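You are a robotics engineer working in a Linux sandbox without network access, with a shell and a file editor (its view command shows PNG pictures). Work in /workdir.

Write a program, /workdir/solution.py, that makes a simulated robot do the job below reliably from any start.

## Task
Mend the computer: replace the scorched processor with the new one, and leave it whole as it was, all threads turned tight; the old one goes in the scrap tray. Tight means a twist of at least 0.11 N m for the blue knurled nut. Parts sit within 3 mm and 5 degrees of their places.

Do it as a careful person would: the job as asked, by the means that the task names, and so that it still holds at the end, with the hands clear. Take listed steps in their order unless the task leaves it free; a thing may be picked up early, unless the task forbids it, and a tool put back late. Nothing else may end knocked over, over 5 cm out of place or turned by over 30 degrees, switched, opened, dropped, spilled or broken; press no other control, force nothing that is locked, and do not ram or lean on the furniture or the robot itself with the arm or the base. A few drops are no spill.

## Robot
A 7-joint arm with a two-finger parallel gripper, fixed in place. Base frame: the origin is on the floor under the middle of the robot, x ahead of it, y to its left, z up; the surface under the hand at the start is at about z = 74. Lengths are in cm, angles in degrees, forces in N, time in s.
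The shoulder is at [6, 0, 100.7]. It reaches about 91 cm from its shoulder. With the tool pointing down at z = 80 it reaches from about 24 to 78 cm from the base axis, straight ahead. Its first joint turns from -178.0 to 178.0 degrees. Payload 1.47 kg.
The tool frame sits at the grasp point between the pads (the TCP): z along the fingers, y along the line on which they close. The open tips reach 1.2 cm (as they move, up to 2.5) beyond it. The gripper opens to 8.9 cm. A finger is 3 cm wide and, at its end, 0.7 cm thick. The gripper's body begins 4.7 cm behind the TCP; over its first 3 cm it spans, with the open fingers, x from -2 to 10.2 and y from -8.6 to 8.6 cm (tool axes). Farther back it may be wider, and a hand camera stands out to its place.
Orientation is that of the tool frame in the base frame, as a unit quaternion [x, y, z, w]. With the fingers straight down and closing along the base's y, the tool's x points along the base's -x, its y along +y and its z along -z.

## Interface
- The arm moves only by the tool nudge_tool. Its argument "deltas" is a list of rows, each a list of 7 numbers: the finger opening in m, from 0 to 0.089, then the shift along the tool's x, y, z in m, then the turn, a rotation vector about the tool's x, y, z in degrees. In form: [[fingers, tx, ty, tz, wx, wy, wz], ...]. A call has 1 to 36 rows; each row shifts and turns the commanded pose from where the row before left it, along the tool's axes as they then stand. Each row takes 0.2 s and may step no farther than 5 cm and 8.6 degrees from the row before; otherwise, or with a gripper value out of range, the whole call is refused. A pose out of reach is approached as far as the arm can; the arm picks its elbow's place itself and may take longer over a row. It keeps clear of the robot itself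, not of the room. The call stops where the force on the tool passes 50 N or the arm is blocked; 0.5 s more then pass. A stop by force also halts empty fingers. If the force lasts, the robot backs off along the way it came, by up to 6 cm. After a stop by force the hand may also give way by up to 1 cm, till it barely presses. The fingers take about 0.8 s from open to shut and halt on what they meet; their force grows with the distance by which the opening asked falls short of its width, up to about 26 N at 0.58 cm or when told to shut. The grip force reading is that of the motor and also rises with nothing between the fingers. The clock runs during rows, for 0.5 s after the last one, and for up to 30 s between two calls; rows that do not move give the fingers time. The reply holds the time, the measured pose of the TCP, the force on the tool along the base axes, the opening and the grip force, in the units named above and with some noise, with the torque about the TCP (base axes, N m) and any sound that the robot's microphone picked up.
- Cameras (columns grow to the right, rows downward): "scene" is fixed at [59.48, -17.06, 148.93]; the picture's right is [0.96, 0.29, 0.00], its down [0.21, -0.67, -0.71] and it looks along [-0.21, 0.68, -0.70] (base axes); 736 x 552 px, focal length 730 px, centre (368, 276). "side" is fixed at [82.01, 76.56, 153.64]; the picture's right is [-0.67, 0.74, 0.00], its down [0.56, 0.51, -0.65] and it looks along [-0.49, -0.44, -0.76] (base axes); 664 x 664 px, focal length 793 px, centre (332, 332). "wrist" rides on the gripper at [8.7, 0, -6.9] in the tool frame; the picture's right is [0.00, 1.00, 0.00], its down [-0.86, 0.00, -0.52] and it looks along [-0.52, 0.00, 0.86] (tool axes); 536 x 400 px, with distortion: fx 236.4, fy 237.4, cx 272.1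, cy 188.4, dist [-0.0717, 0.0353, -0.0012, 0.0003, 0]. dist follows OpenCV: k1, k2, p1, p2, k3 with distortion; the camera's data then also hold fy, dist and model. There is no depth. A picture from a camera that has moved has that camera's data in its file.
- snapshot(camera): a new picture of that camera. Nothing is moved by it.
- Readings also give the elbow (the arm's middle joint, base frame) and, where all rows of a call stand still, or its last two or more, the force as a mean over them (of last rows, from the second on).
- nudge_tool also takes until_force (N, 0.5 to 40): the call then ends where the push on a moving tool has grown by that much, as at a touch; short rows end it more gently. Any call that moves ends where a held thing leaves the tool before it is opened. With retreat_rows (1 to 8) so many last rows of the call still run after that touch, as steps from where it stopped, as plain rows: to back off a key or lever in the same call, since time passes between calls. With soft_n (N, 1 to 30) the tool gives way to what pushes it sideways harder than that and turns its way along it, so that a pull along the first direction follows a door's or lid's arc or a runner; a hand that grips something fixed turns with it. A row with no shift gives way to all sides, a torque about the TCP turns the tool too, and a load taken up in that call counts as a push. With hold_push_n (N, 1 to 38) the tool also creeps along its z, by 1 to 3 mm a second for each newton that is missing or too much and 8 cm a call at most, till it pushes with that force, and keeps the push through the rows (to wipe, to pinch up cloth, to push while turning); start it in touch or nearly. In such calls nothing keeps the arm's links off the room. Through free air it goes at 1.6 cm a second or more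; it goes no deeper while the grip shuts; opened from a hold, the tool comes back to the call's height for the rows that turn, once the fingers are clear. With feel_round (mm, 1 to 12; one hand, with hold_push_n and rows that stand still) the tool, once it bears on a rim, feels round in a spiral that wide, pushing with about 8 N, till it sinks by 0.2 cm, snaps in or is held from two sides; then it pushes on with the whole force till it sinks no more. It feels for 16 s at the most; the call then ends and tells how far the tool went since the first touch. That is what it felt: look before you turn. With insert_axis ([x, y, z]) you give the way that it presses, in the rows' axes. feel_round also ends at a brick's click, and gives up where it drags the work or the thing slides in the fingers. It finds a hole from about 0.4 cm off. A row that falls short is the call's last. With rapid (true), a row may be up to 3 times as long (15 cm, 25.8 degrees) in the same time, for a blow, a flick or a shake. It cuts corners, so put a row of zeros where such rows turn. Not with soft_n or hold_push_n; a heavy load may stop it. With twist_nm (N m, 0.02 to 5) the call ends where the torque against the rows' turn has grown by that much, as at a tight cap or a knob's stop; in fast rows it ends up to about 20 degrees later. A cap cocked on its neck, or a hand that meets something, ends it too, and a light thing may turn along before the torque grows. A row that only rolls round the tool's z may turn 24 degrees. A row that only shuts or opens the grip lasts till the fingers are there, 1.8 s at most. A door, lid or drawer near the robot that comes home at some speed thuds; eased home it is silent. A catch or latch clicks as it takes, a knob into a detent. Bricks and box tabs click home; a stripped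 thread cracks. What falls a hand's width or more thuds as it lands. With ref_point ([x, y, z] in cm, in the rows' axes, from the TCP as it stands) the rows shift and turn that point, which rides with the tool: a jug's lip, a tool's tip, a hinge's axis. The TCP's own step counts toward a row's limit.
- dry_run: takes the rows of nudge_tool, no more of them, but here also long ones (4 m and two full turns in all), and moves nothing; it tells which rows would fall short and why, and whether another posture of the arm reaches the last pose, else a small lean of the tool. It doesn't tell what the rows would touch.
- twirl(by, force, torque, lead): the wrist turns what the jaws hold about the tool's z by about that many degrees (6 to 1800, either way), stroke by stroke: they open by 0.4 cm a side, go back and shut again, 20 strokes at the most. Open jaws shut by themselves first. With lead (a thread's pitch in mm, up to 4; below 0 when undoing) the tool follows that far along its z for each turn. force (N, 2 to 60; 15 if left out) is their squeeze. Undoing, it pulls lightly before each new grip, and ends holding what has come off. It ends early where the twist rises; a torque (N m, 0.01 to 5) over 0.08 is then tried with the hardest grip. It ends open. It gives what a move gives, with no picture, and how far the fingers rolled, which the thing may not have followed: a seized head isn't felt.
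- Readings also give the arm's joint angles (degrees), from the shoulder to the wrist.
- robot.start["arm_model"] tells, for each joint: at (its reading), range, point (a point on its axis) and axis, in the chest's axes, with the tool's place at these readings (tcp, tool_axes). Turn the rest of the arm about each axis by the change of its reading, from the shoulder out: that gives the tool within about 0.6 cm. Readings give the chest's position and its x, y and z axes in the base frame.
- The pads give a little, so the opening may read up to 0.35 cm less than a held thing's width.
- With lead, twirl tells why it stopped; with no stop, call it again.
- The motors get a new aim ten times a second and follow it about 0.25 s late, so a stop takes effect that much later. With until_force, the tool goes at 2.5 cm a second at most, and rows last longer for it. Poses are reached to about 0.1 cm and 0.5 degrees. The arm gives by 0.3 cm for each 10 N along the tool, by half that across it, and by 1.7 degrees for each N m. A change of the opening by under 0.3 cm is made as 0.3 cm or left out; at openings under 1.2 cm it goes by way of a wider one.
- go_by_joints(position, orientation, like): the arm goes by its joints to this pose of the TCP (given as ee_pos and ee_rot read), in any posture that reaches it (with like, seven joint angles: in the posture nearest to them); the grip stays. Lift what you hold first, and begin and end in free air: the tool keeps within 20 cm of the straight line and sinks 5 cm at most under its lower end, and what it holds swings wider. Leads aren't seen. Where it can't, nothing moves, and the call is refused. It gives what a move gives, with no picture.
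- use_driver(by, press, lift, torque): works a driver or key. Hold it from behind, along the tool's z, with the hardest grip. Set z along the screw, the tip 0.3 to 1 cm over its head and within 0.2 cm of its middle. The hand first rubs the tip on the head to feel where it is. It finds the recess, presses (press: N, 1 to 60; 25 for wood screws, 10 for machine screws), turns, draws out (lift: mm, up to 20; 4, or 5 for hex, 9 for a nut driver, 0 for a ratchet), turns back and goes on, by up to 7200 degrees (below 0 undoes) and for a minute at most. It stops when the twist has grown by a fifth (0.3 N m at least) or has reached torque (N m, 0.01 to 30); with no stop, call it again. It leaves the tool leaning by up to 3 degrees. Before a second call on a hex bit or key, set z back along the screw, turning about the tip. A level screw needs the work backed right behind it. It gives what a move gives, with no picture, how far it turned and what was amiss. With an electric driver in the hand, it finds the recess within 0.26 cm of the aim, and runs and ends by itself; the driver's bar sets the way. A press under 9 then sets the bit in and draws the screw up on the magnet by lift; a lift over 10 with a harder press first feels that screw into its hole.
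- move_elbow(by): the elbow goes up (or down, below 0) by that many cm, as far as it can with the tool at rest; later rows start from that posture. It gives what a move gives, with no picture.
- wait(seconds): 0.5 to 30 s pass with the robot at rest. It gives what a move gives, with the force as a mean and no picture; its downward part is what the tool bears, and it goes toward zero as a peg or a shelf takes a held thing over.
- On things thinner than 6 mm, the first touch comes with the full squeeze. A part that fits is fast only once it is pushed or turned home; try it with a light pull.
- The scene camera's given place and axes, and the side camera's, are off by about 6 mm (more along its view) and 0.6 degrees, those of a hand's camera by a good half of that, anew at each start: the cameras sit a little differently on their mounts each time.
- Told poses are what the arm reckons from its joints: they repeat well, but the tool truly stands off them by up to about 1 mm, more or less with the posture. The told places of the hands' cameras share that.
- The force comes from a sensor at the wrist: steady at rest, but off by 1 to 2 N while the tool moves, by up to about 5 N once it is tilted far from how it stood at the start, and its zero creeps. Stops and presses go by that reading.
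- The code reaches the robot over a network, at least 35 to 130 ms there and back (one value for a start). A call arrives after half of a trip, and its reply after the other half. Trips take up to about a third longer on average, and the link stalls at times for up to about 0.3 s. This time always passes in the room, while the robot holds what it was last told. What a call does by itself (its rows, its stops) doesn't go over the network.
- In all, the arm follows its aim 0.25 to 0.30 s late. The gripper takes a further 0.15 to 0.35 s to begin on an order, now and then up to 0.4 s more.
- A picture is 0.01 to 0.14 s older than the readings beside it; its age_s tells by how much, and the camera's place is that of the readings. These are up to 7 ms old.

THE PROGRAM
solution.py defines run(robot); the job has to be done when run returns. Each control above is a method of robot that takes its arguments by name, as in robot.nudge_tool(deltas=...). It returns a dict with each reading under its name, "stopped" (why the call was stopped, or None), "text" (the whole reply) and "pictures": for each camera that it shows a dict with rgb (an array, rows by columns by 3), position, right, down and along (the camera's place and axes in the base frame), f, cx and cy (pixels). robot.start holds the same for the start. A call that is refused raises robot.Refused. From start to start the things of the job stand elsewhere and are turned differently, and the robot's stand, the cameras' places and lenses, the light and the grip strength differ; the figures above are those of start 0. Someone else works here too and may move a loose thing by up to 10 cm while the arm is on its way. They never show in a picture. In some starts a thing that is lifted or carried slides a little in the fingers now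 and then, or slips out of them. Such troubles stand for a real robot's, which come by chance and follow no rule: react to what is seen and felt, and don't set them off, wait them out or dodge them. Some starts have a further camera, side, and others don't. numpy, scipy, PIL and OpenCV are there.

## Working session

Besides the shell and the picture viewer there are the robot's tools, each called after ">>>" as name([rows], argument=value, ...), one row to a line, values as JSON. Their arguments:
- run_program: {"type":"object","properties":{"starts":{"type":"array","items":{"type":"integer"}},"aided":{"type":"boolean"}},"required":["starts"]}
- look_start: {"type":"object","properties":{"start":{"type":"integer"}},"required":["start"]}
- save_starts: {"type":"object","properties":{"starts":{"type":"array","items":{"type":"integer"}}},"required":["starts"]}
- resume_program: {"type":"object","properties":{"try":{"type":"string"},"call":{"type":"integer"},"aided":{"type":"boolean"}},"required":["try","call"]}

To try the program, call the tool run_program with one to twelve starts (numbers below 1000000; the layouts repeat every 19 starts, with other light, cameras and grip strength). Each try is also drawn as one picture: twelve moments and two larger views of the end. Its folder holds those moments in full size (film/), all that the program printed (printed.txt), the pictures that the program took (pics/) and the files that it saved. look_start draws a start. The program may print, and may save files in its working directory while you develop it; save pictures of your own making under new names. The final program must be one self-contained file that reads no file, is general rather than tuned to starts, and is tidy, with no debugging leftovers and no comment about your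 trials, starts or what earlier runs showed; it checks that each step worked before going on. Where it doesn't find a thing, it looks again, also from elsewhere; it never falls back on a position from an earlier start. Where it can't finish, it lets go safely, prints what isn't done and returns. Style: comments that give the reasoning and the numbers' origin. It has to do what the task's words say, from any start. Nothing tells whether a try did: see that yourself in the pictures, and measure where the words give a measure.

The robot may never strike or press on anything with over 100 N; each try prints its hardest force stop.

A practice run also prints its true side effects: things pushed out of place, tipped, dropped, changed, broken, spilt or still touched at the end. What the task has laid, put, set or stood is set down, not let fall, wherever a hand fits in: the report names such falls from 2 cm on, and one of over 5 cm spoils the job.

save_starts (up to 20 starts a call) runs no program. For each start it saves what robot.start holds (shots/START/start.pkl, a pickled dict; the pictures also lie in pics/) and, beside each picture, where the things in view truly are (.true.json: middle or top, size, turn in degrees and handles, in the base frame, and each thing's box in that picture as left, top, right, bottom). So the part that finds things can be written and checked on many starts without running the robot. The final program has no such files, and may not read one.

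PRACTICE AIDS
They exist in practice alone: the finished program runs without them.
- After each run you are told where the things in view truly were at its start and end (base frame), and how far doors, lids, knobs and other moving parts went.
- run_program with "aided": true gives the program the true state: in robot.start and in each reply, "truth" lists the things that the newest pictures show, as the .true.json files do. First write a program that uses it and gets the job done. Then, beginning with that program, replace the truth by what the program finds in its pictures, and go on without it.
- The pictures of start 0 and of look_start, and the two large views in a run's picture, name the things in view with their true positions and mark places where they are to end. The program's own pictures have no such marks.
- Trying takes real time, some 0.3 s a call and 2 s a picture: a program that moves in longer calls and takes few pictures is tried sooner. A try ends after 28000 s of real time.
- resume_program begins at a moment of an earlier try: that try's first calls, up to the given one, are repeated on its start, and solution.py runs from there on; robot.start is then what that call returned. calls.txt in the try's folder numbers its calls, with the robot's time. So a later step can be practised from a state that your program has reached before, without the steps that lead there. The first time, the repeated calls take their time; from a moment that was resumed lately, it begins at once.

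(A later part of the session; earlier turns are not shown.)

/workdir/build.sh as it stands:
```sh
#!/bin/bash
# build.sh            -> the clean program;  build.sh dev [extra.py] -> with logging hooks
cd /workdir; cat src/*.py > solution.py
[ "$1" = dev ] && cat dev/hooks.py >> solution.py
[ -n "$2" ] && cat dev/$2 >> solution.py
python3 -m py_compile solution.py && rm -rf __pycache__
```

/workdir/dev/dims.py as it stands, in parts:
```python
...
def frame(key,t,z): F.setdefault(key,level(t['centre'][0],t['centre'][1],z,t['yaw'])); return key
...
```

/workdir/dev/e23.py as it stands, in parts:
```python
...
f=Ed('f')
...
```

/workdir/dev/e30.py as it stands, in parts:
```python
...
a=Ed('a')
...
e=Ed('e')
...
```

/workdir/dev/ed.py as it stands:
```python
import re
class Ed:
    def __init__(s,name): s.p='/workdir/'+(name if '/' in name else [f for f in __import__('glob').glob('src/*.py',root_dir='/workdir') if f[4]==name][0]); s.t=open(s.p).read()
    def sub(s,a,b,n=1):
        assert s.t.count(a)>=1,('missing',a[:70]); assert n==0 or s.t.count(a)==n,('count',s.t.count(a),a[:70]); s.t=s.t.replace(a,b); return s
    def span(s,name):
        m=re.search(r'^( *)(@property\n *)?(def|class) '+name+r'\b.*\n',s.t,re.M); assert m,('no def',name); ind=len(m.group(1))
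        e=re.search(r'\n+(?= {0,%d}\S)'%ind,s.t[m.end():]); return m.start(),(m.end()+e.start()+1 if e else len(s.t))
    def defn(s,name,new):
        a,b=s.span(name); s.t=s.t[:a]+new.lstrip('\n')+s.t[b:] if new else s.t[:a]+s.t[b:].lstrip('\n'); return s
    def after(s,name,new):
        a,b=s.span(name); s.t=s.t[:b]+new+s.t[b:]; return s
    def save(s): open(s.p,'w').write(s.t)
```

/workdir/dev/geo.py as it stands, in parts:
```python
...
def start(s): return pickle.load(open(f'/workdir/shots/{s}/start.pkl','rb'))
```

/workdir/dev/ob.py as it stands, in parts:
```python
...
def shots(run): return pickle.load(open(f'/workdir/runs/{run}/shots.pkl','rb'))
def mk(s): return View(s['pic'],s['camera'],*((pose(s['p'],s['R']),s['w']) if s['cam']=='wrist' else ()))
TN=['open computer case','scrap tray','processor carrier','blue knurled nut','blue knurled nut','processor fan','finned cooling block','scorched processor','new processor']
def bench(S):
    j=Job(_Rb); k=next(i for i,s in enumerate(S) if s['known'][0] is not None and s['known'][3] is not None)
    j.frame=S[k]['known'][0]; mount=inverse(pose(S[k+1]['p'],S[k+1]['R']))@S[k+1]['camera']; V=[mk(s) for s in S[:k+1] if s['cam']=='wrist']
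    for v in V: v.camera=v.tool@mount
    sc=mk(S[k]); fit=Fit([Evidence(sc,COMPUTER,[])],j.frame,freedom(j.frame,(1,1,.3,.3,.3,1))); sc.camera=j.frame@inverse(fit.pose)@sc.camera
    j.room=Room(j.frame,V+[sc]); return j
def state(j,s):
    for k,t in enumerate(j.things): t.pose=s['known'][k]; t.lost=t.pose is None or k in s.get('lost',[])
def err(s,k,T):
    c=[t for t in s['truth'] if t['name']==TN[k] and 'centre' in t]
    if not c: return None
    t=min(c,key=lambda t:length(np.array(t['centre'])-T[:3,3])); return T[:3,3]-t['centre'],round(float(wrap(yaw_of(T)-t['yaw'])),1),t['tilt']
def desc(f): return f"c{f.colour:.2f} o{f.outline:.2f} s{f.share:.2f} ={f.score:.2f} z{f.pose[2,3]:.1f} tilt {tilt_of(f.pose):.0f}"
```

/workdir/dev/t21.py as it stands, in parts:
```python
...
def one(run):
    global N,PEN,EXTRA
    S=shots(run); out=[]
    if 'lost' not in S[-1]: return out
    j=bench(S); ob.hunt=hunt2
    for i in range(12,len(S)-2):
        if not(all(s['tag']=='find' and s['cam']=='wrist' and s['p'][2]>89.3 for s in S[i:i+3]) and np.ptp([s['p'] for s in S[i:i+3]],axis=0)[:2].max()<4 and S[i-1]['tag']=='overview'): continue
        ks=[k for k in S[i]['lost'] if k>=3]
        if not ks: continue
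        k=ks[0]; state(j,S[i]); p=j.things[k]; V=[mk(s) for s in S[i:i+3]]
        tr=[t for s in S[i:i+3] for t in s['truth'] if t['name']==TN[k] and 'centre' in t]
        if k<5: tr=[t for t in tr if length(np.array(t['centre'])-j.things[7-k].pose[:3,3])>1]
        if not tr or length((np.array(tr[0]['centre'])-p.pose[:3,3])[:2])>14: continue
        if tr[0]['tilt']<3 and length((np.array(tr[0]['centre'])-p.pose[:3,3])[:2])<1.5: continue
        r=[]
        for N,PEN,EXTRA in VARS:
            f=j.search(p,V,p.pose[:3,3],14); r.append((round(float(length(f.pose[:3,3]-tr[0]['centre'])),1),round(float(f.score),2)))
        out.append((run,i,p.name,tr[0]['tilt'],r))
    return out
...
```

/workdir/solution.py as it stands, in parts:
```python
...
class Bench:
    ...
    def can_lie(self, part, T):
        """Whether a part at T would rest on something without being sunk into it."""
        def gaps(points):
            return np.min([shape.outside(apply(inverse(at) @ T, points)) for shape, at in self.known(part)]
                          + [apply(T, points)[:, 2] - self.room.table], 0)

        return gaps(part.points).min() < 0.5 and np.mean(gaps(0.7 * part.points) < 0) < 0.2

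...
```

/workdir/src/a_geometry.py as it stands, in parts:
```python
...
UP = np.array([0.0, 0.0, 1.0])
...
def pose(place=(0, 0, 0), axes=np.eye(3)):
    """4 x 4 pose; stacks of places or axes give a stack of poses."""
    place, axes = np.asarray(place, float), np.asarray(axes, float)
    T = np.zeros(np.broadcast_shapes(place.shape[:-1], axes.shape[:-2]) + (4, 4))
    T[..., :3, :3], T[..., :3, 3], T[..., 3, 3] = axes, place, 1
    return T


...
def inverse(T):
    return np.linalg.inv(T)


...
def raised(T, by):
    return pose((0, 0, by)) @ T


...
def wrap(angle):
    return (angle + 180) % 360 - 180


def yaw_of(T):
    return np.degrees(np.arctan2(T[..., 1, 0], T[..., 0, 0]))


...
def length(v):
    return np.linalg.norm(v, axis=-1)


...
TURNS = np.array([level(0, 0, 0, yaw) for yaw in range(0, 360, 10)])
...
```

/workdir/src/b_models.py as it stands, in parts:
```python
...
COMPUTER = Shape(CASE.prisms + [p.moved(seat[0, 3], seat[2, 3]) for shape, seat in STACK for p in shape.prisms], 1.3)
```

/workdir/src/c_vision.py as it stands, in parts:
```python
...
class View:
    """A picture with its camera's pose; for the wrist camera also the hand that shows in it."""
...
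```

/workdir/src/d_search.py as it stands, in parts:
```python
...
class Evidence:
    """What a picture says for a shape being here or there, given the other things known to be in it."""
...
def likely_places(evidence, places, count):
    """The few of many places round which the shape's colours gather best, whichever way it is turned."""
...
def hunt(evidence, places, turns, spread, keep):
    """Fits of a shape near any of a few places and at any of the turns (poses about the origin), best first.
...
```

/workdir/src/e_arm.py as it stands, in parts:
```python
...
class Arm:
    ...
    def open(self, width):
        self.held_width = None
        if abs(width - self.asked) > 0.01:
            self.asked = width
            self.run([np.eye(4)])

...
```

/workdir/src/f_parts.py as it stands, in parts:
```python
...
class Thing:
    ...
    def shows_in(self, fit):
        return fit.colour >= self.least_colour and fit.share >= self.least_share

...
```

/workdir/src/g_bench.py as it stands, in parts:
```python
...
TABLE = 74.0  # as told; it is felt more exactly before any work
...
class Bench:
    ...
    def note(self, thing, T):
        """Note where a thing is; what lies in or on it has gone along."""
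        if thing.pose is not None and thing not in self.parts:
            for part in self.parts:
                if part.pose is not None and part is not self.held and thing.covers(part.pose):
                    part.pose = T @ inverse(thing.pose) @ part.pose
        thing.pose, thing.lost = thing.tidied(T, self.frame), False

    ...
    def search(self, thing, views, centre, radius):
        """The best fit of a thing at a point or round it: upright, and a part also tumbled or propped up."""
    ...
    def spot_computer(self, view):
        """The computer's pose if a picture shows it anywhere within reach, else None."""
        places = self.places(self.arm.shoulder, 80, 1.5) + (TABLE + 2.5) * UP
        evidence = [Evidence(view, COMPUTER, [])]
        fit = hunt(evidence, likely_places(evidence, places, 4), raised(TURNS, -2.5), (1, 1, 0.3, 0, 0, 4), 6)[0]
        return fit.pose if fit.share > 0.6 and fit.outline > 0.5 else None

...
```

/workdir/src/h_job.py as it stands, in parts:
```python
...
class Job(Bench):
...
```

```bash
cd /workdir/dev && cat > t22.py <<'EOF'
from ob import *
import json,os,ob
from multiprocessing import Pool
h0=hunt
def one(n):
    st=pickle.load(open(f'../shots/{n}/start.pkl','rb'))
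    class R: start=st
    j=Job(R); out=f'{n}'
    last=[]
    def h(*a): r=h0(*a); last[:]=r; return r
    ob.hunt=h
    for cam in j.cameras:
        tr=[t for t in json.load(open(f'../shots/{n}/pics/000_{cam}.true.json'))['things'] if t['name']==TN[0]]
        t=time.time(); T=j.spot_computer(View(st['pictures'][cam],j.cameras[cam])); f=last[0]
        if not tr: out+=f' | {cam} notruth {T is not None}'; continue
        out+=f" | {cam} {'ok' if T is not None else 'NONE'} d{length(f.pose[:2,3]-tr[0]['centre'][:2]):.1f} y{wrap(yaw_of(f.pose)-tr[0]['yaw']):.0f} s{f.share:.2f} o{f.outline:.2f} {time.time()-t:.0f}s"
    return out
if __name__=='__main__':
    for o in Pool(2).map(one,sorted(map(int,os.listdir('../shots')))): print(o)
EOF
OMP_NUM_THREADS=1 python3 t22.py
```

```text
0 | scene notruth True | side notruth True
1 | scene notruth True | side notruth True
2 | scene notruth False | side notruth True
3 | scene ok d0.7 y0 s0.92 o0.73 6s | side ok d0.3 y0 s0.80 o0.66 6s
4 | scene NONE d3.6 y-159 s0.36 o0.35 6s | side ok d0.6 y-0 s0.85 o0.64 6s
5 | scene ok d0.3 y0 s0.87 o0.68 7s | side ok d0.1 y-0 s0.81 o0.62 7s
6 | scene notruth True | side notruth True
7 | scene ok d0.7 y-0 s0.82 o0.63 6s | side ok d0.6 y-0 s0.85 o0.72 6s
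8 | scene ok d1.0 y-0 s0.81 o0.63 6s | side ok d0.1 y0 s0.85 o0.66 6s
9 | scene notruth True | side notruth False
10 | scene notruth True | side notruth False
11 | scene NONE d2.9 y-153 s0.45 o0.40 6s | side ok d0.8 y0 s0.85 o0.69 6s
12 | scene notruth True | side notruth True
13 | scene notruth True | side notruth False
14 | scene ok d0.8 y0 s0.84 o0.67 6s | side ok d0.6 y0 s0.84 o0.70 6s
15 | scene ok d0.4 y0 s0.92 o0.74 6s | side ok d0.9 y0 s0.83 o0.63 6s
16 | scene ok d1.3 y0 s0.78 o0.68 6s | side ok d0.8 y0 s0.78 o0.65 6s
17 | scene notruth True | side notruth False
18 | scene notruth True | side notruth True
500 | scene NONE d1.6 y180 s0.46 o0.43 6s | side ok d0.9 y-0 s0.88 o0.67 6s
501 | scene ok d0.8 y1 s0.87 o0.69 6s | side ok d1.3 y-0 s0.84 o0.65 6s
502 | scene notruth False | side notruth True
503 | scene notruth True | side notruth False
504 | scene notruth True | side notruth True
505 | scene ok d0.8 y-1 s0.80 o0.67 6s | side NONE d3.3 y108 s0.38 o0.33 6s
506 | scene ok d0.6 y-1 s0.82 o0.63 6s | side NONE d0.1 y180 s0.57 o0.44 6s
507 | scene notruth True | side notruth True
508 | scene ok d0.8 y-1 s0.79 o0.64 6s | side ok d1.1 y-0 s0.80 o0.70 6s
509 | scene notruth False | side notruth True
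510 | scene notruth True | side notruth True
511 | scene ok d0.7 y0 s0.90 o0.65 6s | side ok d0.4 y-1 s0.86 o0.67 5s
512 | scene notruth True | side notruth False
513 | scene notruth True | side notruth True
514 | scene ok d1.7 y-0 s0.77 o0.63 5s | side ok d0.6 y-0 s0.87 o0.71 5s
515 | scene notruth True | side notruth True
516 | scene ok d0.2 y0 s0.86 o0.66 6s | side NONE d0.5 y-180 s0.60 o0.48 5s
517 | scene ok d0.9 y-0 s0.82 o0.65 5s | side ok d0.3 y0 s0.92 o0.69 5s
518 | scene ok d0.9 y-0 s0.87 o0.69 5s | side ok d0.4 y0 s0.89 o0.69 5s
519 | scene ok d0.2 y-0 s0.85 o0.62 6s | side ok d0.8 y0 s0.83 o0.64 5s
```

```bash
cd /workdir/dev && cat > t22.py <<'EOF'
from ob import *
import json,os,ob
from multiprocessing import Pool
h1=hunt
g=dict(vars(ob)); exec(open('../src_bak_023/d_search.py').read(),g); h0=g['hunt']
def one(n):
    st=pickle.load(open(f'../shots/{n}/start.pkl','rb'))
    class R: start=st
    j=Job(R); out=[]
    for cam in j.cameras:
        tr=[t for t in json.load(open(f'../shots/{n}/pics/000_{cam}.true.json'))['things'] if t['name']==TN[5]][0]
        view=View(st['pictures'][cam],j.cameras[cam])
        places = j.places(j.arm.shoulder, 80, 1.5) + (TABLE + 2.5) * UP
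        ev = [Evidence(view, COMPUTER, [])]; L=likely_places(ev, places, 4); r=[]
        ok=lambda f: ('ok' if length(f.pose[:2,3]-tr['centre'][:2])<2.5 and abs(wrap(yaw_of(f.pose)-tr['yaw']))<5 else 'BAD') if f.share>.6 and f.outline>.5 else '--'
        r.append(ok(h0(ev,L,raised(TURNS,-2.5),(1,1,.3,0,0,4),6)[0]))
        f=h1(ev,L,raised(TURNS,-2.5),(1,1,.3,0,0,4),6)[0]; r.append(ok(f))
        f2=max([f]+h1(ev,[f.pose[:3,3]],TURNS,(1,1,.3,0,0,4),6),key=lambda f:f.score); r.append(ok(f2))
        out.append((n,cam,r,round(min(length((l-tr['centre'])[:2]) for l in L),1)))
    return out
if __name__=='__main__':
    R=sum(Pool(2).map(one,sorted(map(int,os.listdir('../shots'))),1),[])
    print(len(R),[sum(r[2][k]=='ok' for r in R) for k in range(3)])
    for r in R:
        if set(r[2])!={'ok'}: print(r)
EOF
OMP_NUM_THREADS=1 python3 t22.py
```

```text
78 [72, 62, 77]
(2, 'scene', ['ok', '--', 'ok'], np.float64(3.2))
(4, 'scene', ['ok', '--', 'ok'], np.float64(3.9))
(9, 'side', ['ok', '--', 'ok'], np.float64(5.0))
(10, 'side', ['--', '--', 'ok'], np.float64(6.1))
(11, 'scene', ['ok', '--', 'ok'], np.float64(3.7))
(11, 'side', ['BAD', 'ok', 'ok'], np.float64(2.2))
(13, 'side', ['--', '--', 'ok'], np.float64(4.4))
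(17, 'side', ['--', '--', '--'], np.float64(0.8))
(500, 'scene', ['ok', '--', 'ok'], np.float64(2.4))
(502, 'scene', ['ok', '--', 'ok'], np.float64(4.0))
(503, 'side', ['ok', '--', 'ok'], np.float64(5.0))
(504, 'scene', ['ok', 'BAD', 'ok'], np.float64(4.3))
(505, 'side', ['--', '--', 'ok'], np.float64(4.8))
(506, 'side', ['ok', '--', 'ok'], np.float64(3.1))
(509, 'scene', ['ok', '--', 'ok'], np.float64(4.4))
(512, 'scene', ['--', 'ok', 'ok'], np.float64(4.4))
(512, 'side', ['ok', '--', 'ok'], np.float64(3.0))
(516, 'side', ['ok', '--', 'ok'], np.float64(2.8))
```

```bash
cd /workdir/dev && cat > e34.py <<'EOF'
from ed import Ed
g=Ed('g')
g.defn('spot_computer','''
    def spot_computer(self, view):
        """The computer's pose if a picture shows it anywhere within reach, else None.

        It is nearly square, so the first hunt tells its place, and a second one there which way it faces.
        """
        places = self.places(self.arm.shoulder, 80, 1.5) + (TABLE + 2.5) * UP
        evidence, spread = [Evidence(view, COMPUTER, [])], (1, 1, 0.3, 0, 0, 4)
        fit = hunt(evidence, likely_places(evidence, places, 4), raised(TURNS, -2.5), spread, 6)[0]
        fit = max(fit, *hunt(evidence, [fit.pose[:3, 3]], TURNS, spread, 6), key=lambda fit: fit.score)
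        return fit.pose if fit.share > 0.6 and fit.outline > 0.5 else None
''').save()
EOF
PYTHONPATH=. python3 e34.py; cd ..; ./build.sh; cd dev; cat > t23.py <<'EOF'
from ob import *
import os,ob
from multiprocessing import Pool
def one(run):
    S=shots(run); j=bench(S)
    k=next(i for i,s in enumerate(S) if s['known'][0] is not None and s['known'][3] is not None)
    state(j,S[k]); mount=inverse(pose(S[k+1]['p'],S[k+1]['R']))@S[k+1]['camera']; v=mk(S[k-4]); v.camera=v.tool@mount; out=run
    for n,t in ((1,j.tray),(2,j.carrier)):
        t.lost=True; f=j.search(t,[v],j.frame[:3,3],40); e=err(S[k-4],n,f.pose); j.note(t,f.pose)
        out+=f" | {t.shows_in(f)} {f.score:.2f} "+(f"{length(e[0][:2]):.1f} {(e[1]+45)%90-45:.0f}" if e else 'none')
    i=next(i for i in range(k,len(S)) if S[i]['tag']=='find'); state(j,S[i]); f=j.search(j.new,[mk(s) for s in S[i:i+3]],S[i]['p'],14); e=err(S[i],8,f.pose)
    return out+f" | {f.score:.2f} {length(e[0]):.1f} {e[1]}"
if __name__=='__main__':
    runs={r.split('_')[1]:r for r in sorted(os.listdir('../runs')) if r>='019' and os.path.exists(f'../runs/{r}/shots.pkl')}
    for o in Pool(2).map(one,list(runs.values()),1): print(o)
EOF
OMP_NUM_THREADS=1 python3 t23.py
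```

```text
023_start0 | True 2.24 0.0 0 | True 2.59 0.1 1 | 2.40 0.1 0.3
019_start11 | True 2.55 0.1 0 | True 2.65 0.1 0 | 2.56 0.2 -0.1
020_start14 | True 2.35 0.1 0 | True 2.51 0.1 0 | 2.60 0.0 0.2
020_start15 | True 2.33 0.1 0 | True 2.44 0.0 0 | 2.43 0.1 -0.3
020_start18 | True 2.44 0.1 0 | True 2.62 0.1 1 | 2.56 0.1 0.2
020_start4 | True 2.40 0.2 0 | True 2.47 0.2 0 | 2.50 0.0 0.2
022_start1 | True 2.22 0.2 0 | True 2.68 0.2 -0 | 2.36 0.1 -0.4
022_start12 | True 2.33 0.3 -0 | True 2.53 0.2 1 | 1.51 2.6 -87.5
022_start2 | True 2.31 0.1 0 | True 2.50 0.1 0 | 2.66 0.0 -0.5
023_start3 | True 2.26 0.1 0 | True 2.62 0.1 0 | 2.56 0.1 0.2
022_start5 | True 2.17 0.1 -0 | True 2.65 0.1 0 | 2.42 0.1 0.2
022_start6 | True 2.32 0.1 -0 | True 2.62 0.1 0 | 2.56 0.0 0.6
023_start8 | True 2.19 0.1 -1 | True 2.49 0.2 1 | 2.41 0.1 0.3
022_start9 | True 2.44 0.2 -0 | True 2.53 0.2 0 | 2.54 0.1 -0.1
023_start10 | True 2.36 0.2 -0 | True 2.47 0.2 0 | 2.35 0.1 -0.4
023_start13 | True 1.81 0.4 0 | True 2.52 0.1 -0 | 2.37 0.1 -0.7
023_start16 | True 2.44 0.2 -0 | True 2.62 0.1 0 | 2.64 0.1 0.0
023_start17 | True 2.27 0.3 1 | True 2.56 0.2 1 | 2.57 0.1 0.6
023_start7 | True 2.33 0.2 0 | True 2.42 0.2 0 | 2.59 0.1 0.2
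```

```bash
cd /workdir/dev && grep -m6 -n "hunt.* chip\|exam" ../runs/022_start12/log.txt | cut -c1-170; cat > t24.py <<'EOF'
from ob import *
import ob
S=shots('022_start12'); j=bench(S); i=next(i for i in range(len(S)) if S[i]['tag']=='find'); state(j,S[i])
print(j.new.pose[:3,3],S[i]['p'],[t['centre'] for t in S[i]['truth'] if t['name']==TN[8]])
h0=hunt
def hunt(*a,**k):
    R=h0(*a,**k); print([np.round(p,1).tolist() for p in a[1]])
    for f in R[:4]: print('  ',desc(f),f.pose[:3,3])
    return R
ob.hunt=hunt
for c in (S[i]['p'],j.new.pose[:3,3]): f=j.search(j.new,[mk(s) for s in S[i:i+3]],c,14); print(desc(f))
EOF
python3 t24.py
```

```text
25:  hunt[9] chip c0.50 o0.70 s0.82 at [20.4, 54.0, 75.9] tilt 2 err [-0.02, -0.06, -0.15] yaw 0.4 ttilt 0 1.3s
26:  hunt[9] chip c0.14 o0.69 s0.77 at [20.4, 54.0, 75.9] tilt 1 err [0.0, -0.05, -0.17] yaw -179.4 ttilt 0 1.3s
27:  hunt[9] chip c0.25 o0.59 s0.61 at [19.5, 52.1, 74.7] tilt 1 err [-0.86, -2.01, -1.42] yaw -179.3 ttilt 0 1.3s
28:  hunt[9] chip c0.25 o0.62 s0.58 at [19.5, 52.0, 74.7] tilt 8 err [-0.94, -2.09, -1.41] yaw -178.9 ttilt 0 2.2s
29:  hunt[9] chip c0.24 o0.57 s0.61 at [20.0, 52.5, 74.6] tilt 33 err [-0.37, -1.57, -1.48] yaw -40.4 ttilt 0 2.2s
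30:  hunt[9] chip c0.22 o0.60 s0.53 at [19.1, 50.7, 74.0] tilt 46 err [-1.27, -3.42, -2.08] yaw 4.2 ttilt 0 2.2s
[20.25 53.99 76.08] [20.22 54.02 90.  ] [[20.4, 54.1, 76.1]]
[[19.0, 51.2, 74.7], [20.6, 53.6, 76.1], [20.6, 49.6, 74.7], [19.8, 53.6, 76.1]]
   c0.50 o0.70 s0.81 =2.36 z76.0 tilt 2 [20.39 54.04 75.96]
   c0.16 o0.68 s0.75 =1.93 z75.9 tilt 2 [20.4  54.04 75.95]
   c0.28 o0.64 s0.59 =1.83 z74.6 tilt 2 [19.51 52.07 74.6 ]
   c0.29 o0.57 s0.52 =1.67 z74.7 tilt 1 [19.61 52.08 74.74]
[[19.0, 51.2, 74.7], [20.6, 53.6, 77.6], [21.4, 51.2, 76.2], [19.8, 53.6, 76.1]]
   c0.48 o0.69 s0.84 =2.37 z75.9 tilt 3 [20.39 54.04 75.94]
   c0.49 o0.69 s0.83 =2.36 z75.9 tilt 3 [20.38 54.03 75.94]
   c0.15 o0.69 s0.81 =2.00 z75.9 tilt 2 [20.4  54.05 75.95]
   c0.25 o0.62 s0.45 =1.63 z73.9 tilt 26 [19.68 52.15 73.92]
c0.39 o0.48 s0.40 =1.51 z75.3 tilt 27
[[19.1, 51.2, 74.7], [20.7, 53.6, 76.1], [21.5, 50.4, 74.7], [19.9, 53.6, 76.1]]
   c0.49 o0.70 s0.82 =2.36 z76.0 tilt 2 [20.39 54.04 75.95]
   c0.17 o0.68 s0.78 =1.98 z76.0 tilt 2 [20.4  54.04 75.95]
   c0.29 o0.64 s0.58 =1.83 z74.6 tilt 2 [19.49 52.07 74.58]
   c0.29 o0.59 s0.58 =1.76 z74.7 tilt 2 [19.56 52.11 74.73]
[[19.1, 51.2, 74.7], [20.7, 53.6, 77.6], [21.5, 50.4, 74.7], [19.9, 53.6, 76.1]]
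   c0.49 o0.69 s0.85 =2.38 z75.9 tilt 3 [20.39 54.03 75.95]
   c0.49 o0.70 s0.84 =2.37 z75.9 tilt 3 [20.39 54.04 75.94]
   c0.26 o0.66 s0.40 =1.65 z74.0 tilt 23 [19.71 52.12 73.98]
   c0.41 o0.50 s0.46 =1.62 z75.3 tilt 30 [19.44 51.79 75.26]
c0.41 o0.50 s0.46 =1.62 z75.3 tilt 30
```

```bash
cd /workdir/dev && cat > e35.py <<'EOF'
from ed import Ed
g=Ed('g')
g.sub("key=lambda fit: (self.can_lie(thing, fit.pose), fit.score))","key=lambda fit: fit.score + 0.5 * self.can_lie(thing, fit.pose))")
g.sub('''        """Whether a part at T would rest on something without being sunk into it."""
''','''        """Whether a part at T would rest on something with its core not sunk into it, give or take a fit's error."""
''')
g.sub("np.mean(gaps(0.7 * part.points) < 0) < 0.2","np.mean(gaps(0.7 * part.points) < -0.1) < 0.2").save()
EOF
PYTHONPATH=. python3 e35.py; sed -i 's/^VARS=.*/VARS=[(1500,0.08,2)]/; s/; ob.hunt=hunt2//' t21.py; OMP_NUM_THREADS=1 python3 t21.py;  OMP_NUM_THREADS=1 python3 t23.py | awk '{print $1,$(NF-2),$(NF-1),$NF}' | tr '\n' ';'; cd ..; ./build.sh; awk 'length>120{print FILENAME": "FNR": "$0}' src/*.py; python3 dev/unused.py; tail -8 solution.py
```

```text
34 [33]
('022_start8', 48, 'cooling block', 14, [(7.0, 1.64)])
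023_start0 2.40 0.1 0.3;019_start11 2.56 0.2 -0.1;020_start14 2.60 0.0 0.2;020_start15 2.43 0.1 -0.3;020_start18 2.56 0.1 0.2;020_start4 2.50 0.0 0.2;022_start1 2.36 0.1 -0.4;022_start12 2.37 0.2 0.5;022_start2 2.66 0.0 -0.5;023_start3 2.56 0.1 0.2;022_start5 2.42 0.1 0.2;022_start6 2.56 0.0 0.6;023_start8 2.41 0.1 0.3;022_start9 2.54 0.1 -0.1;023_start10 2.35 0.1 -0.4;023_start13 2.37 0.1 -0.7;023_start16 2.64 0.1 0.0;023_start17 2.57 0.1 0.6;023_start7 2.59 0.1 0.2;unused ['_']
undefined []
tidied {'frame'}
tidied {'frame'}
                break


def run(robot):
    job = Job(robot)
    job.mend()
    left = job.left_to_do()
    print(f"Not done: {'; '.join(left)}." if left else 'Done: the new processor is in, and both nuts are tight.')
```

>>> run_program(starts=[100,101,102,103,104,105,106,107,108,109,110,111], aided=false)

```text
start 100: the program ran to its end; ended at 1206 s after 697 calls; force stops 0; side effects: none; picture: runs/025_start100/film.png
truly, at the start (base frame, cm): new processor middle [53.9, 16.5, 76.1], turned -81.0 degrees; finned cooling block middle [47.5, 0.0, 78.7], turned -90.0 degrees; processor fan middle [47.5, 0.0, 81.3], turned -90.0 degrees; blue knurled nut middle [47.5, 4.6, 83.0], turned -90.0 degrees; blue knurled nut middle [47.5, -4.6, 83.0], turned -90.0 degrees; scrap tray top [52.1, -22.6, 74.4], turned -97.0 degrees; spacer tube middle [56.2, 52.8, 79.0], turned -90.0 degrees; processor carrier middle [53.9, 16.5, 74.9], turned -81.0 degrees; bronze bush middle [56.2, 60.0, 76.1], turned -90.0 degrees; magnet rotor middle [65.8, 56.8, 79.6], turned -90.0 degrees; rotor stand middle [62.8, 59.0, 75.7], turned -90.0 degrees
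truly, at the end (base frame, cm): new processor middle [47.5, 0.0, 76.8], turned -90.0 degrees; finned cooling block middle [47.4, -0.1, 78.7], turned -90.0 degrees; processor fan middle [47.5, 0.0, 81.3], turned -90.0 degrees; blue knurled nut middle [47.4, 4.6, 83.0], turned 162.0 degrees; blue knurled nut middle [47.4, -4.6, 83.0], turned 169.0 degrees; scorched processor middle [52.2, -22.6, 74.7], turned 179.0 degrees; scrap tray top [52.1, -22.6, 74.4], turned -97.0 degrees; open computer case middle [47.4, 0.0, 78.6], turned -90.0 degrees; processor carrier middle [53.9, 16.5, 74.9], turned -81.0 degrees; computer leaflet middle [74.7, -2.4, 87.3], turned -93.0 degrees; scrap tray middle [52.1, -22.6, 75.2], turned -97.0 degrees
Done: the new processor is in, and both nuts are tight.

start 101: the program ran to its end; ended at 1250 s after 694 calls; force stops 0; side effects: none; picture: runs/025_start101/film.png
truly, at the start (base frame, cm): new processor middle [36.5, 46.6, 76.1], turned -62.0 degrees; finned cooling block middle [44.2, 30.1, 78.7], turned -45.0 degrees; processor fan middle [44.2, 30.1, 81.3], turned -45.0 degrees; blue knurled nut middle [40.9, 33.3, 83.0], turned -45.0 degrees; blue knurled nut middle [47.4, 26.8, 83.0], turned -45.0 degrees; scrap tray top [58.5, 10.7, 74.4], turned -21.0 degrees; processor carrier middle [36.5, 46.6, 74.9], turned -62.0 degrees; open computer case middle [44.2, 30.1, 78.6], turned -45.0 degrees; spacer tube middle [13.0, 73.5, 79.0], turned -45.0 degrees
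truly, at the end (base frame, cm): new processor middle [44.1, 30.0, 76.8], turned -45.0 degrees; finned cooling block middle [44.1, 30.0, 78.7], turned -45.0 degrees; processor fan middle [44.0, 29.9, 81.3], turned -45.0 degrees; blue knurled nut middle [40.8, 33.3, 83.0], turned -152.0 degrees; blue knurled nut middle [47.3, 26.8, 83.0], turned -117.0 degrees; scorched processor middle [57.5, 10.8, 74.7], turned -75.0 degrees; scrap tray top [58.5, 10.7, 74.4], turned -21.0 degrees; open computer case middle [44.1, 30.0, 78.6], turned -45.0 degrees; processor carrier middle [36.5, 46.6, 74.9], turned -62.0 degrees; computer leaflet middle [64.8, 48.7, 87.3], turned -51.0 degrees; scrap tray middle [58.5, 10.7, 75.2], turned -21.0 degrees
Done: the new processor is in, and both nuts are tight.

start 102: the program ran to its end; ended at 1212 s after 700 calls; force stops 0; side effects: none; picture: runs/025_start102/film.png
truly, at the start (base frame, cm): new processor middle [30.2, 61.9, 76.1], turned -44.0 degrees; finned cooling block middle [33.6, 40.7, 78.7], turned -45.0 degrees; processor fan middle [33.6, 40.7, 81.3], turned -45.0 degrees; blue knurled nut middle [30.3, 43.9, 83.0], turned -45.0 degrees; blue knurled nut middle [36.8, 37.4, 83.0], turned -45.0 degrees; scrap tray top [44.6, 21.4, 74.4], turned -85.0 degrees; open computer case middle [33.6, 40.7, 78.6], turned -45.0 degrees
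truly, at the end (base frame, cm): new processor middle [33.6, 40.5, 76.8], turned -45.0 degrees; finned cooling block middle [33.6, 40.6, 78.7], turned -45.0 degrees; processor fan middle [33.6, 40.6, 81.3], turned -45.0 degrees; blue knurled nut middle [30.3, 43.8, 83.0], turned -15.0 degrees; blue knurled nut middle [36.9, 37.3, 83.0], turned 4.0 degrees; scorched processor middle [44.6, 21.5, 74.7], turned -14.0 degrees; scrap tray top [44.6, 21.4, 74.4], turned -85.0 degrees; open computer case middle [33.6, 40.6, 78.6], turned -45.0 degrees; processor carrier middle [30.2, 61.9, 74.9], turned -44.0 degrees; scrap tray middle [44.6, 21.4, 75.2], turned -85.0 degrees; computer leaflet middle [55.4, 61.3, 87.3], turned -41.0 degrees
Mishap: the hand did not get to its place.
Done: the new processor is in, and both nuts are tight.

start 103: the program ran to its end; ended at 1218 s after 689 calls; force stops 0; side effects: none; picture: runs/025_start103/film.png
truly, at the start (base frame, cm): new processor middle [16.6, 63.5, 76.1], turned -62.0 degrees; finned cooling block middle [30.1, 44.2, 78.7], turned -45.0 degrees; processor fan middle [30.1, 44.2, 81.3], turned -45.0 degrees; blue knurled nut middle [26.8, 47.4, 83.0], turned -45.0 degrees; blue knurled nut middle [33.3, 40.9, 83.0], turned -45.0 degrees; scrap tray top [48.6, 35.2, 74.4], turned -68.0 degrees; open computer case middle [30.1, 44.2, 78.6], turned -45.0 degrees; processor carrier middle [16.6, 63.5, 74.9], turned -62.0 degrees; computer leaflet middle [52.9, 58.9, 87.3], turned -49.0 degrees; scrap tray middle [48.6, 35.2, 75.2], turned -68.0 degrees
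truly, at the end (base frame, cm): new processor middle [30.0, 44.1, 76.8], turned -45.0 degrees; finned cooling block middle [30.1, 44.1, 78.7], turned -45.0 degrees; processor fan middle [30.0, 44.2, 81.3], turned -45.0 degrees; blue knurled nut middle [26.8, 47.4, 83.0], turned -18.0 degrees; blue knurled nut middle [33.3, 40.9, 83.0], turned -126.0 degrees; scorched processor middle [48.6, 35.2, 74.7], turned -135.0 degrees; scrap tray top [48.6, 35.2, 74.4], turned -68.0 degrees; open computer case middle [30.0, 44.1, 78.6], turned -45.0 degrees; computer leaflet middle [52.9, 58.9, 87.3], turned -49.0 degrees; scrap tray middle [48.6, 35.2, 75.2], turned -68.0 degrees; processor carrier middle [16.6, 63.5, 74.9], turned -62.0 degrees
Done: the new processor is in, and both nuts are tight.

start 104: the program ran to its end; ended at 1199 s after 683 calls; force stops 0; side effects: none; picture: runs/025_start104/film.png
truly, at the start (base frame, cm): new processor middle [13.3, 62.4, 76.1], turned -51.0 degrees; finned cooling block middle [33.6, 47.7, 78.7], turned -45.0 degrees; processor fan middle [33.6, 47.7, 81.3], turned -45.0 degrees; blue knurled nut middle [30.3, 51.0, 83.0], turned -45.0 degrees; blue knurled nut middle [36.8, 44.5, 83.0], turned -45.0 degrees; scrap tray top [49.7, 32.5, 74.4], turned -32.0 degrees; scrap tray middle [49.7, 32.5, 75.2], turned -32.0 degrees; open computer case middle [33.6, 47.7, 78.6], turned -45.0 degrees
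truly, at the end (base frame, cm): new processor middle [33.5, 47.7, 76.8], turned -45.0 degrees; finned cooling block middle [33.5, 47.7, 78.7], turned -44.0 degrees; processor fan middle [33.5, 47.8, 81.3], turned -45.0 degrees; blue knurled nut middle [30.3, 50.9, 83.0], turned -157.0 degrees; blue knurled nut middle [36.8, 44.4, 83.0], turned -136.0 degrees; scorched processor middle [49.7, 32.6, 74.7], turned -105.0 degrees; scrap tray top [49.7, 32.5, 74.4], turned -32.0 degrees; open computer case middle [33.6, 47.7, 78.6], turned -45.0 degrees; scrap tray middle [49.7, 32.5, 75.2], turned -32.0 degrees; computer leaflet middle [55.0, 71.2, 87.3], turned -33.0 degrees; processor carrier middle [13.3, 62.4, 74.9], turned -51.0 degrees
Done: the new processor is in, and both nuts are tight.

start 105: the program ran to its end; ended at 1201 s after 695 calls; force stops 0; side effects: none; picture: runs/025_start105/film.png
truly, at the start (base frame, cm): new processor middle [40.0, 62.4, 76.1], turned -72.0 degrees; finned cooling block middle [51.3, 44.2, 78.7], turned -45.0 degrees; processor fan middle [51.3, 44.2, 81.3], turned -45.0 degrees; blue knurled nut middle [48.0, 47.4, 83.0], turned -45.0 degrees; blue knurled nut middle [54.5, 40.9, 83.0], turned -45.0 degrees; scrap tray top [60.8, 25.6, 74.4], turned -41.0 degrees
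truly, at the end (base frame, cm): new processor middle [51.3, 44.1, 76.8], turned -45.0 degrees; finned cooling block middle [51.3, 44.1, 78.7], turned -45.0 degrees; processor fan middle [51.2, 44.1, 81.3], turned -45.0 degrees; blue knurled nut middle [48.0, 47.4, 83.0], turned -145.0 degrees; blue knurled nut middle [54.5, 40.9, 83.0], turned -135.0 degrees; scorched processor middle [60.8, 25.7, 74.7], turned -105.0 degrees; scrap tray top [60.8, 25.6, 74.4], turned -41.0 degrees; open computer case middle [51.2, 44.1, 78.6], turned -45.0 degrees; computer leaflet middle [74.6, 60.9, 87.3], turned -34.0 degrees; scrap tray middle [60.8, 25.6, 75.2], turned -41.0 degrees; processor carrier middle [40.0, 62.4, 74.9], turned -72.0 degrees
Done: the new processor is in, and both nuts are tight.

start 106: the program ran to its end; ended at 1252 s after 703 calls; force stops 0; side effects: none; picture: runs/025_start106/film.png
truly, at the start (base frame, cm): new processor middle [39.0, 57.1, 76.1], turned -62.0 degrees; finned cooling block middle [47.7, 40.7, 78.7], turned -45.0 degrees; processor fan middle [47.7, 40.7, 81.3], turned -45.0 degrees; blue knurled nut middle [44.5, 43.9, 83.0], turned -45.0 degrees; blue knurled nut middle [51.0, 37.4, 83.0], turned -45.0 degrees; scrap tray top [61.1, 21.6, 74.4], turned -52.0 degrees; open computer case middle [47.7, 40.7, 78.6], turned -45.0 degrees; processor carrier middle [39.0, 57.1, 74.9], turned -62.0 degrees
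truly, at the end (base frame, cm): new processor middle [47.7, 40.6, 76.8], turned -45.0 degrees; finned cooling block middle [47.7, 40.6, 78.7], turned -45.0 degrees; processor fan middle [47.7, 40.6, 81.3], turned -45.0 degrees; blue knurled nut middle [44.5, 43.9, 83.0], turned -146.0 degrees; blue knurled nut middle [51.0, 37.3, 83.0], turned 90.0 degrees; scorched processor middle [61.2, 21.6, 74.7], turned -135.0 degrees; scrap tray top [61.1, 21.6, 74.4], turned -52.0 degrees; open computer case middle [47.7, 40.6, 78.6], turned -45.0 degrees; processor carrier middle [39.0, 57.1, 74.9], turned -62.0 degrees; computer leaflet middle [72.6, 54.3, 87.3], turned -40.0 degrees; scrap tray middle [61.1, 21.6, 75.2], turned -52.0 degrees
Done: the new processor is in, and both nuts are tight.

start 107: the program ran to its end; ended at 1262 s after 714 calls; force stops 0; side effects: none; picture: runs/025_start107/film.png
truly, at the start (base frame, cm): new processor middle [20.4, 54.1, 76.1], turned -24.0 degrees; finned cooling block middle [37.1, 37.1, 78.7], turned -45.0 degrees; processor fan middle [37.1, 37.1, 81.3], turned -45.0 degrees; blue knurled nut middle [33.9, 40.4, 83.0], turned -45.0 degrees; blue knurled nut middle [40.4, 33.9, 83.0], turned -45.0 degrees; scrap tray top [56.5, 21.0, 74.4], turned -40.0 degrees; scrap tray middle [56.5, 21.0, 75.2], turned -40.0 degrees
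truly, at the end (base frame, cm): new processor middle [37.1, 37.0, 76.8], turned -45.0 degrees; finned cooling block middle [37.1, 37.0, 78.7], turned -45.0 degrees; processor fan middle [37.0, 37.0, 81.3], turned -45.0 degrees; blue knurled nut middle [33.8, 40.3, 83.0], turned -150.0 degrees; blue knurled nut middle [40.4, 33.8, 83.0], turned -132.0 degrees; scorched processor middle [56.4, 21.3, 74.7], turned -105.0 degrees; scrap tray top [56.5, 21.0, 74.4], turned -40.0 degrees; open computer case middle [37.1, 37.0, 78.6], turned -45.0 degrees; computer leaflet middle [62.2, 54.7, 87.3], turned -60.0 degrees; processor carrier middle [20.4, 54.1, 74.9], turned -24.0 degrees; scrap tray middle [56.5, 21.0, 75.2], turned -40.0 degrees
Done: the new processor is in, and both nuts are tight.

start 108: the program ran to its end; ended at 1171 s after 680 calls; force stops 0; side effects: none; picture: runs/025_start108/film.png
truly, at the start (base frame, cm): new processor middle [28.2, 62.9, 76.1], turned -58.0 degrees; finned cooling block middle [44.2, 44.2, 78.7], turned -45.0 degrees; processor fan middle [44.2, 44.2, 81.3], turned -45.0 degrees; blue knurled nut middle [40.9, 47.4, 83.0], turned -45.0 degrees; blue knurled nut middle [47.4, 40.9, 83.0], turned -45.0 degrees; scrap tray top [69.2, 36.0, 74.4], turned -38.0 degrees; open computer case middle [44.2, 44.2, 78.6], turned -45.0 degrees; scrap tray middle [69.2, 36.0, 75.2], turned -38.0 degrees; computer leaflet middle [53.7, 68.1, 87.3], turned -44.0 degrees
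truly, at the end (base frame, cm): finned cooling block middle [44.1, 44.2, 78.7], turned -46.0 degrees; processor fan middle [44.2, 44.2, 81.3], turned -45.0 degrees; blue knurled nut middle [40.9, 47.4, 83.0], turned -7.0 degrees; blue knurled nut middle [47.4, 40.9, 83.0], turned -1.0 degrees; scorched processor middle [69.2, 36.0, 74.7], turned -105.0 degrees; scrap tray top [69.2, 36.0, 74.4], turned -38.0 degrees; open computer case middle [44.2, 44.2, 78.6], turned -45.0 degrees; computer leaflet middle [53.7, 68.1, 87.3], turned -44.0 degrees; processor carrier middle [28.2, 62.9, 74.9], turned -58.0 degrees; scrap tray middle [69.2, 36.0, 75.2], turned -38.0 degrees
Done: the new processor is in, and both nuts are tight.

start 109: the program ran to its end; ended at 1274 s after 718 calls; force stops 0; side effects: none; picture: runs/025_start109/film.png
truly, at the start (base frame, cm): new processor middle [19.7, 60.0, 76.1], turned -25.0 degrees; finned cooling block middle [37.1, 44.2, 78.7], turned -45.0 degrees; processor fan middle [37.1, 44.2, 81.3], turned -45.0 degrees; blue knurled nut middle [33.9, 47.4, 83.0], turned -45.0 degrees; blue knurled nut middle [40.4, 40.9, 83.0], turned -45.0 degrees; scrap tray top [48.5, 26.0, 74.4], turned -22.0 degrees; scrap tray middle [48.5, 26.0, 75.2], turned -22.0 degrees; open computer case middle [37.1, 44.2, 78.6], turned -45.0 degrees
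truly, at the end (base frame, cm): new processor middle [37.1, 44.1, 76.8], turned -45.0 degrees; finned cooling block middle [37.1, 44.2, 78.7], turned -45.0 degrees; processor fan middle [37.2, 44.1, 81.5], turned -45.0 degrees; blue knurled nut middle [33.8, 47.4, 83.1], turned 133.0 degrees; blue knurled nut middle [40.3, 40.9, 83.1], turned 135.0 degrees; scorched processor middle [47.6, 26.1, 74.7], turned -75.0 degrees; scrap tray top [48.5, 26.0, 74.4], turned -22.0 degrees; open computer case middle [37.1, 44.1, 78.6], turned -45.0 degrees; computer leaflet middle [58.7, 59.3, 87.3], turned -48.0 degrees; scrap tray middle [48.5, 26.0, 75.2], turned -22.0 degrees; processor carrier middle [19.7, 60.0, 74.9], turned -25.0 degrees
Mishap: the blue nut is not where it was.
Done: the new processor is in, and both nuts are tight.

start 110: the program ran to its end; ended at 2153 s after 871 calls; force stops 0; side effects: none; picture: runs/025_start110/film.png
truly, at the start (base frame, cm): new processor middle [29.4, 59.2, 76.1], turned -65.0 degrees; finned cooling block middle [44.2, 44.2, 78.7], turned -45.0 degrees; processor fan middle [44.2, 44.2, 81.3], turned -45.0 degrees; blue knurled nut middle [40.9, 47.4, 83.0], turned -45.0 degrees; blue knurled nut middle [47.4, 40.9, 83.0], turned -45.0 degrees; scrap tray top [62.0, 32.4, 74.4], turned -47.0 degrees; open computer case middle [44.2, 44.2, 78.6], turned -45.0 degrees; scrap tray middle [62.0, 32.4, 75.2], turned -47.0 degrees
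truly, at the end (base frame, cm): new processor middle [44.2, 44.1, 76.8], turned -45.0 degrees; finned cooling block middle [39.3, 28.7, 75.7], turned -72.0 degrees; processor fan middle [26.7, 40.2, 74.9], turned -45.0 degrees; blue knurled nut middle [29.7, 33.2, 74.7], turned -41.0 degrees; blue knurled nut middle [33.3, 29.8, 74.7], turned -45.0 degrees; scorched processor middle [62.2, 32.6, 74.7], turned 15.0 degrees; scrap tray top [62.0, 32.4, 74.4], turned -47.0 degrees; scrap tray middle [62.0, 32.4, 75.2], turned -47.0 degrees; open computer case middle [44.2, 44.2, 78.6], turned -45.0 degrees; computer leaflet middle [69.4, 63.6, 87.3], turned -62.0 degrees
Mishap: a part slipped out of the fingers.
Mishap: the case is not where it was.
Mishap: the case was not found.
Mishap: the case was not found.
Mishap: the case was not found.
Mishap: the case was not found.
Mishap: the case was not found.
Not done: fit the cooling block; fit the fan; fit the blue nut; fit the blue nut; tighten the nuts.

start 111: the program ran to its end; ended at 1248 s after 697 calls; force stops 0; side effects: none; picture: runs/025_start111/film.png
truly, at the start (base frame, cm): new processor middle [44.3, 14.0, 76.1], turned -91.0 degrees; finned cooling block middle [47.5, -5.0, 78.7], turned -90.0 degrees; processor fan middle [47.5, -5.0, 81.3], turned -90.0 degrees; blue knurled nut middle [47.5, -0.4, 83.0], turned -90.0 degrees; blue knurled nut middle [47.5, -9.6, 83.0], turned -90.0 degrees; scrap tray top [52.2, -23.7, 74.4], turned -85.0 degrees; scrap tray middle [52.2, -23.7, 75.2], turned -85.0 degrees; open computer case middle [47.5, -5.0, 78.6], turned -90.0 degrees
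truly, at the end (base frame, cm): new processor middle [47.4, -5.0, 76.8], turned -90.0 degrees; finned cooling block middle [47.4, -4.9, 78.7], turned -90.0 degrees; processor fan middle [47.4, -5.0, 81.3], turned -90.0 degrees; blue knurled nut middle [47.4, -0.4, 83.0], turned 158.0 degrees; blue knurled nut middle [47.4, -9.6, 83.0], turned -46.0 degrees; scorched processor middle [52.4, -23.7, 74.7], turned -150.0 degrees; scrap tray top [52.2, -23.7, 74.4], turned -85.0 degrees; open computer case middle [47.4, -5.0, 78.6], turned -90.0 degrees; scrap tray middle [52.2, -23.7, 75.2], turned -85.0 degrees; processor carrier middle [44.3, 14.0, 74.9], turned -91.0 degrees; computer leaflet middle [76.7, -7.9, 87.3], turned -100.0 degrees
Done: the new processor is in, and both nuts are tight.
```

View /workdir/runs/025_start110/film.png

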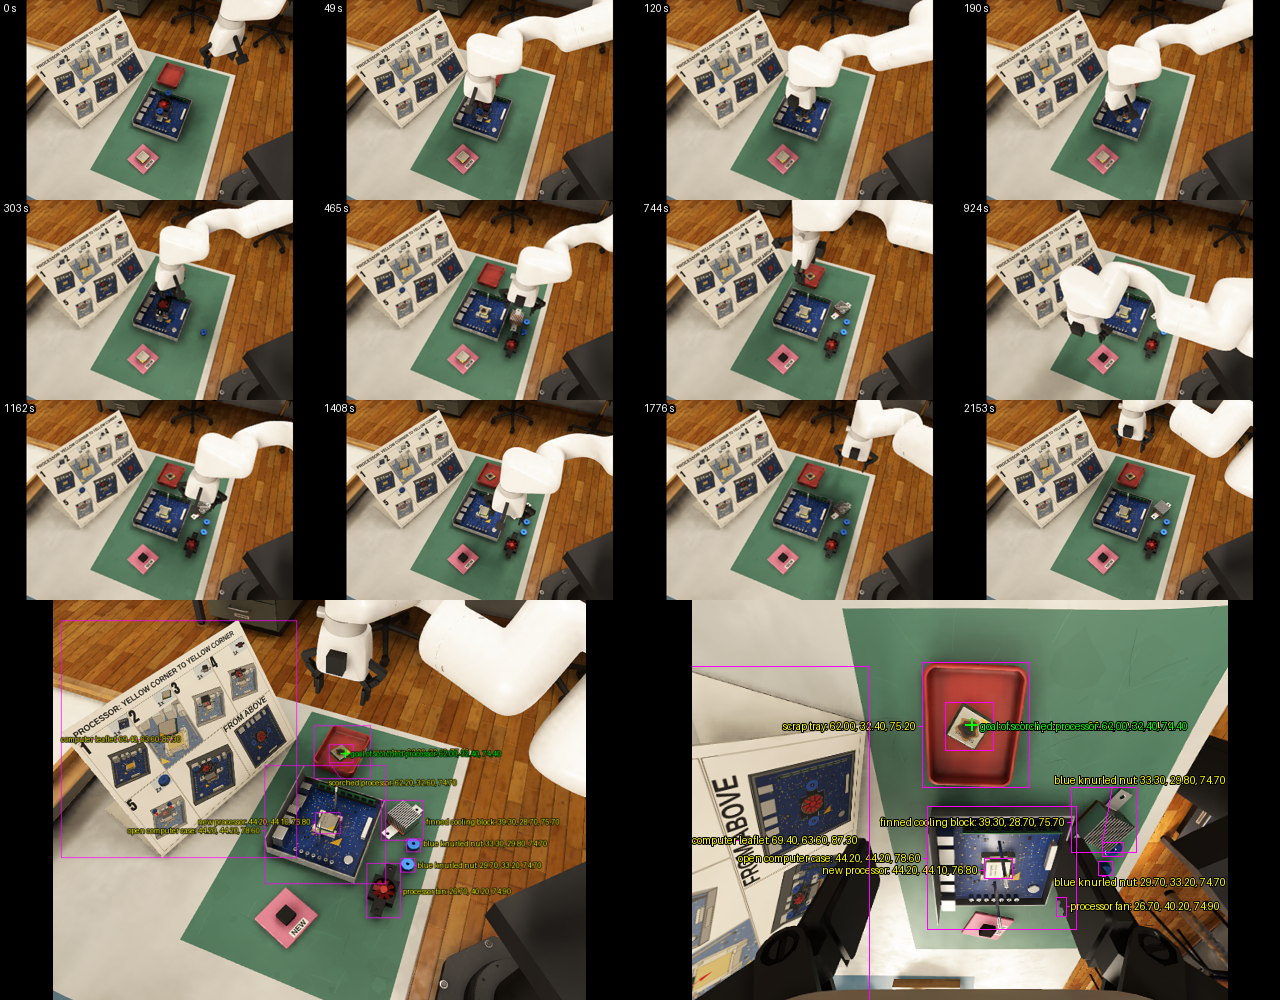

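```bash
cd /workdir/runs/025_start110 && ls; ls pics | wc -l; ls pics | head -5; head -3 calls.txt | cut -c1-300; grep -n "left the tool\|stopped" calls.txt | tail -5 | cut -c1-250
```

```text
calls.txt
film
film.png
pics
printed.txt
solution.py
462
000_scene.json
000_scene.png
000_side.json
000_side.png
000_wrist.json
1 0.1 s snapshot
2 14.6 s nudge_tool
3 15.7 s nudge_tool
```

```bash
cd /workdir/runs/025_start110 && cat pics/050_wrist.json | head -c 700; echo; python3 - <<'EOF'
import json,glob
for f in sorted(glob.glob('pics/*.json'))[40:80]:
    j=json.load(open(f)); print(f[5:-5],[round(x) for x in j['position']],end='; ')
EOF
```

```text
293_wrist [39, 49, 93]; 299_wrist [39, 49, 88]; 304_wrist [56, 31, 87]; 311_wrist [56, 31, 91]; 316_wrist [50, 50, 109]; 320_wrist [27, 65, 92]; 325_wrist [27, 65, 87]; 330_wrist [40, 49, 90]; 344_wrist [40, 49, 90]; 360_wrist [50, 51, 109]; 363_wrist [50, 38, 90]; 366_wrist [50, 50, 93]; 369_wrist [38, 50, 90]; 373_wrist [31, 26, 88]; 379_wrist [31, 26, 84]; 383_wrist [31, 26, 85]; 392_wrist [50, 50, 109]; 396_wrist [33, 35, 97]; 399_wrist [45, 35, 97]; 402_wrist [45, 23, 97]; 405_wrist [45, 23, 90]; 408_wrist [46, 35, 90]; 411_wrist [33, 35, 90]; 415_wrist [38, 50, 90]; 418_wrist [50, 50, 93]; 421_wrist [50, 38, 90]; 426_wrist [50, 50, 109]; 429_wrist [38, 50, 97]; 432_wrist [50, 50, 97]; 435_wrist [50, 38, 97]; 439_wrist [50, 50, 109]; 442_wrist [47, 39, 97]; 445_wrist [47, 52, 97]; 448_wrist [35, 52, 97]; 451_wrist [41, 59, 97]; 455_wrist [53, 59, 97]; 458_wrist [53, 46, 97]; 459_scene [-2, 67, 157]; 462_wrist [55, 32, 97]; 465_wrist [55, 44, 97]; cat: pics/050_wrist.json: No such file or directory
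```

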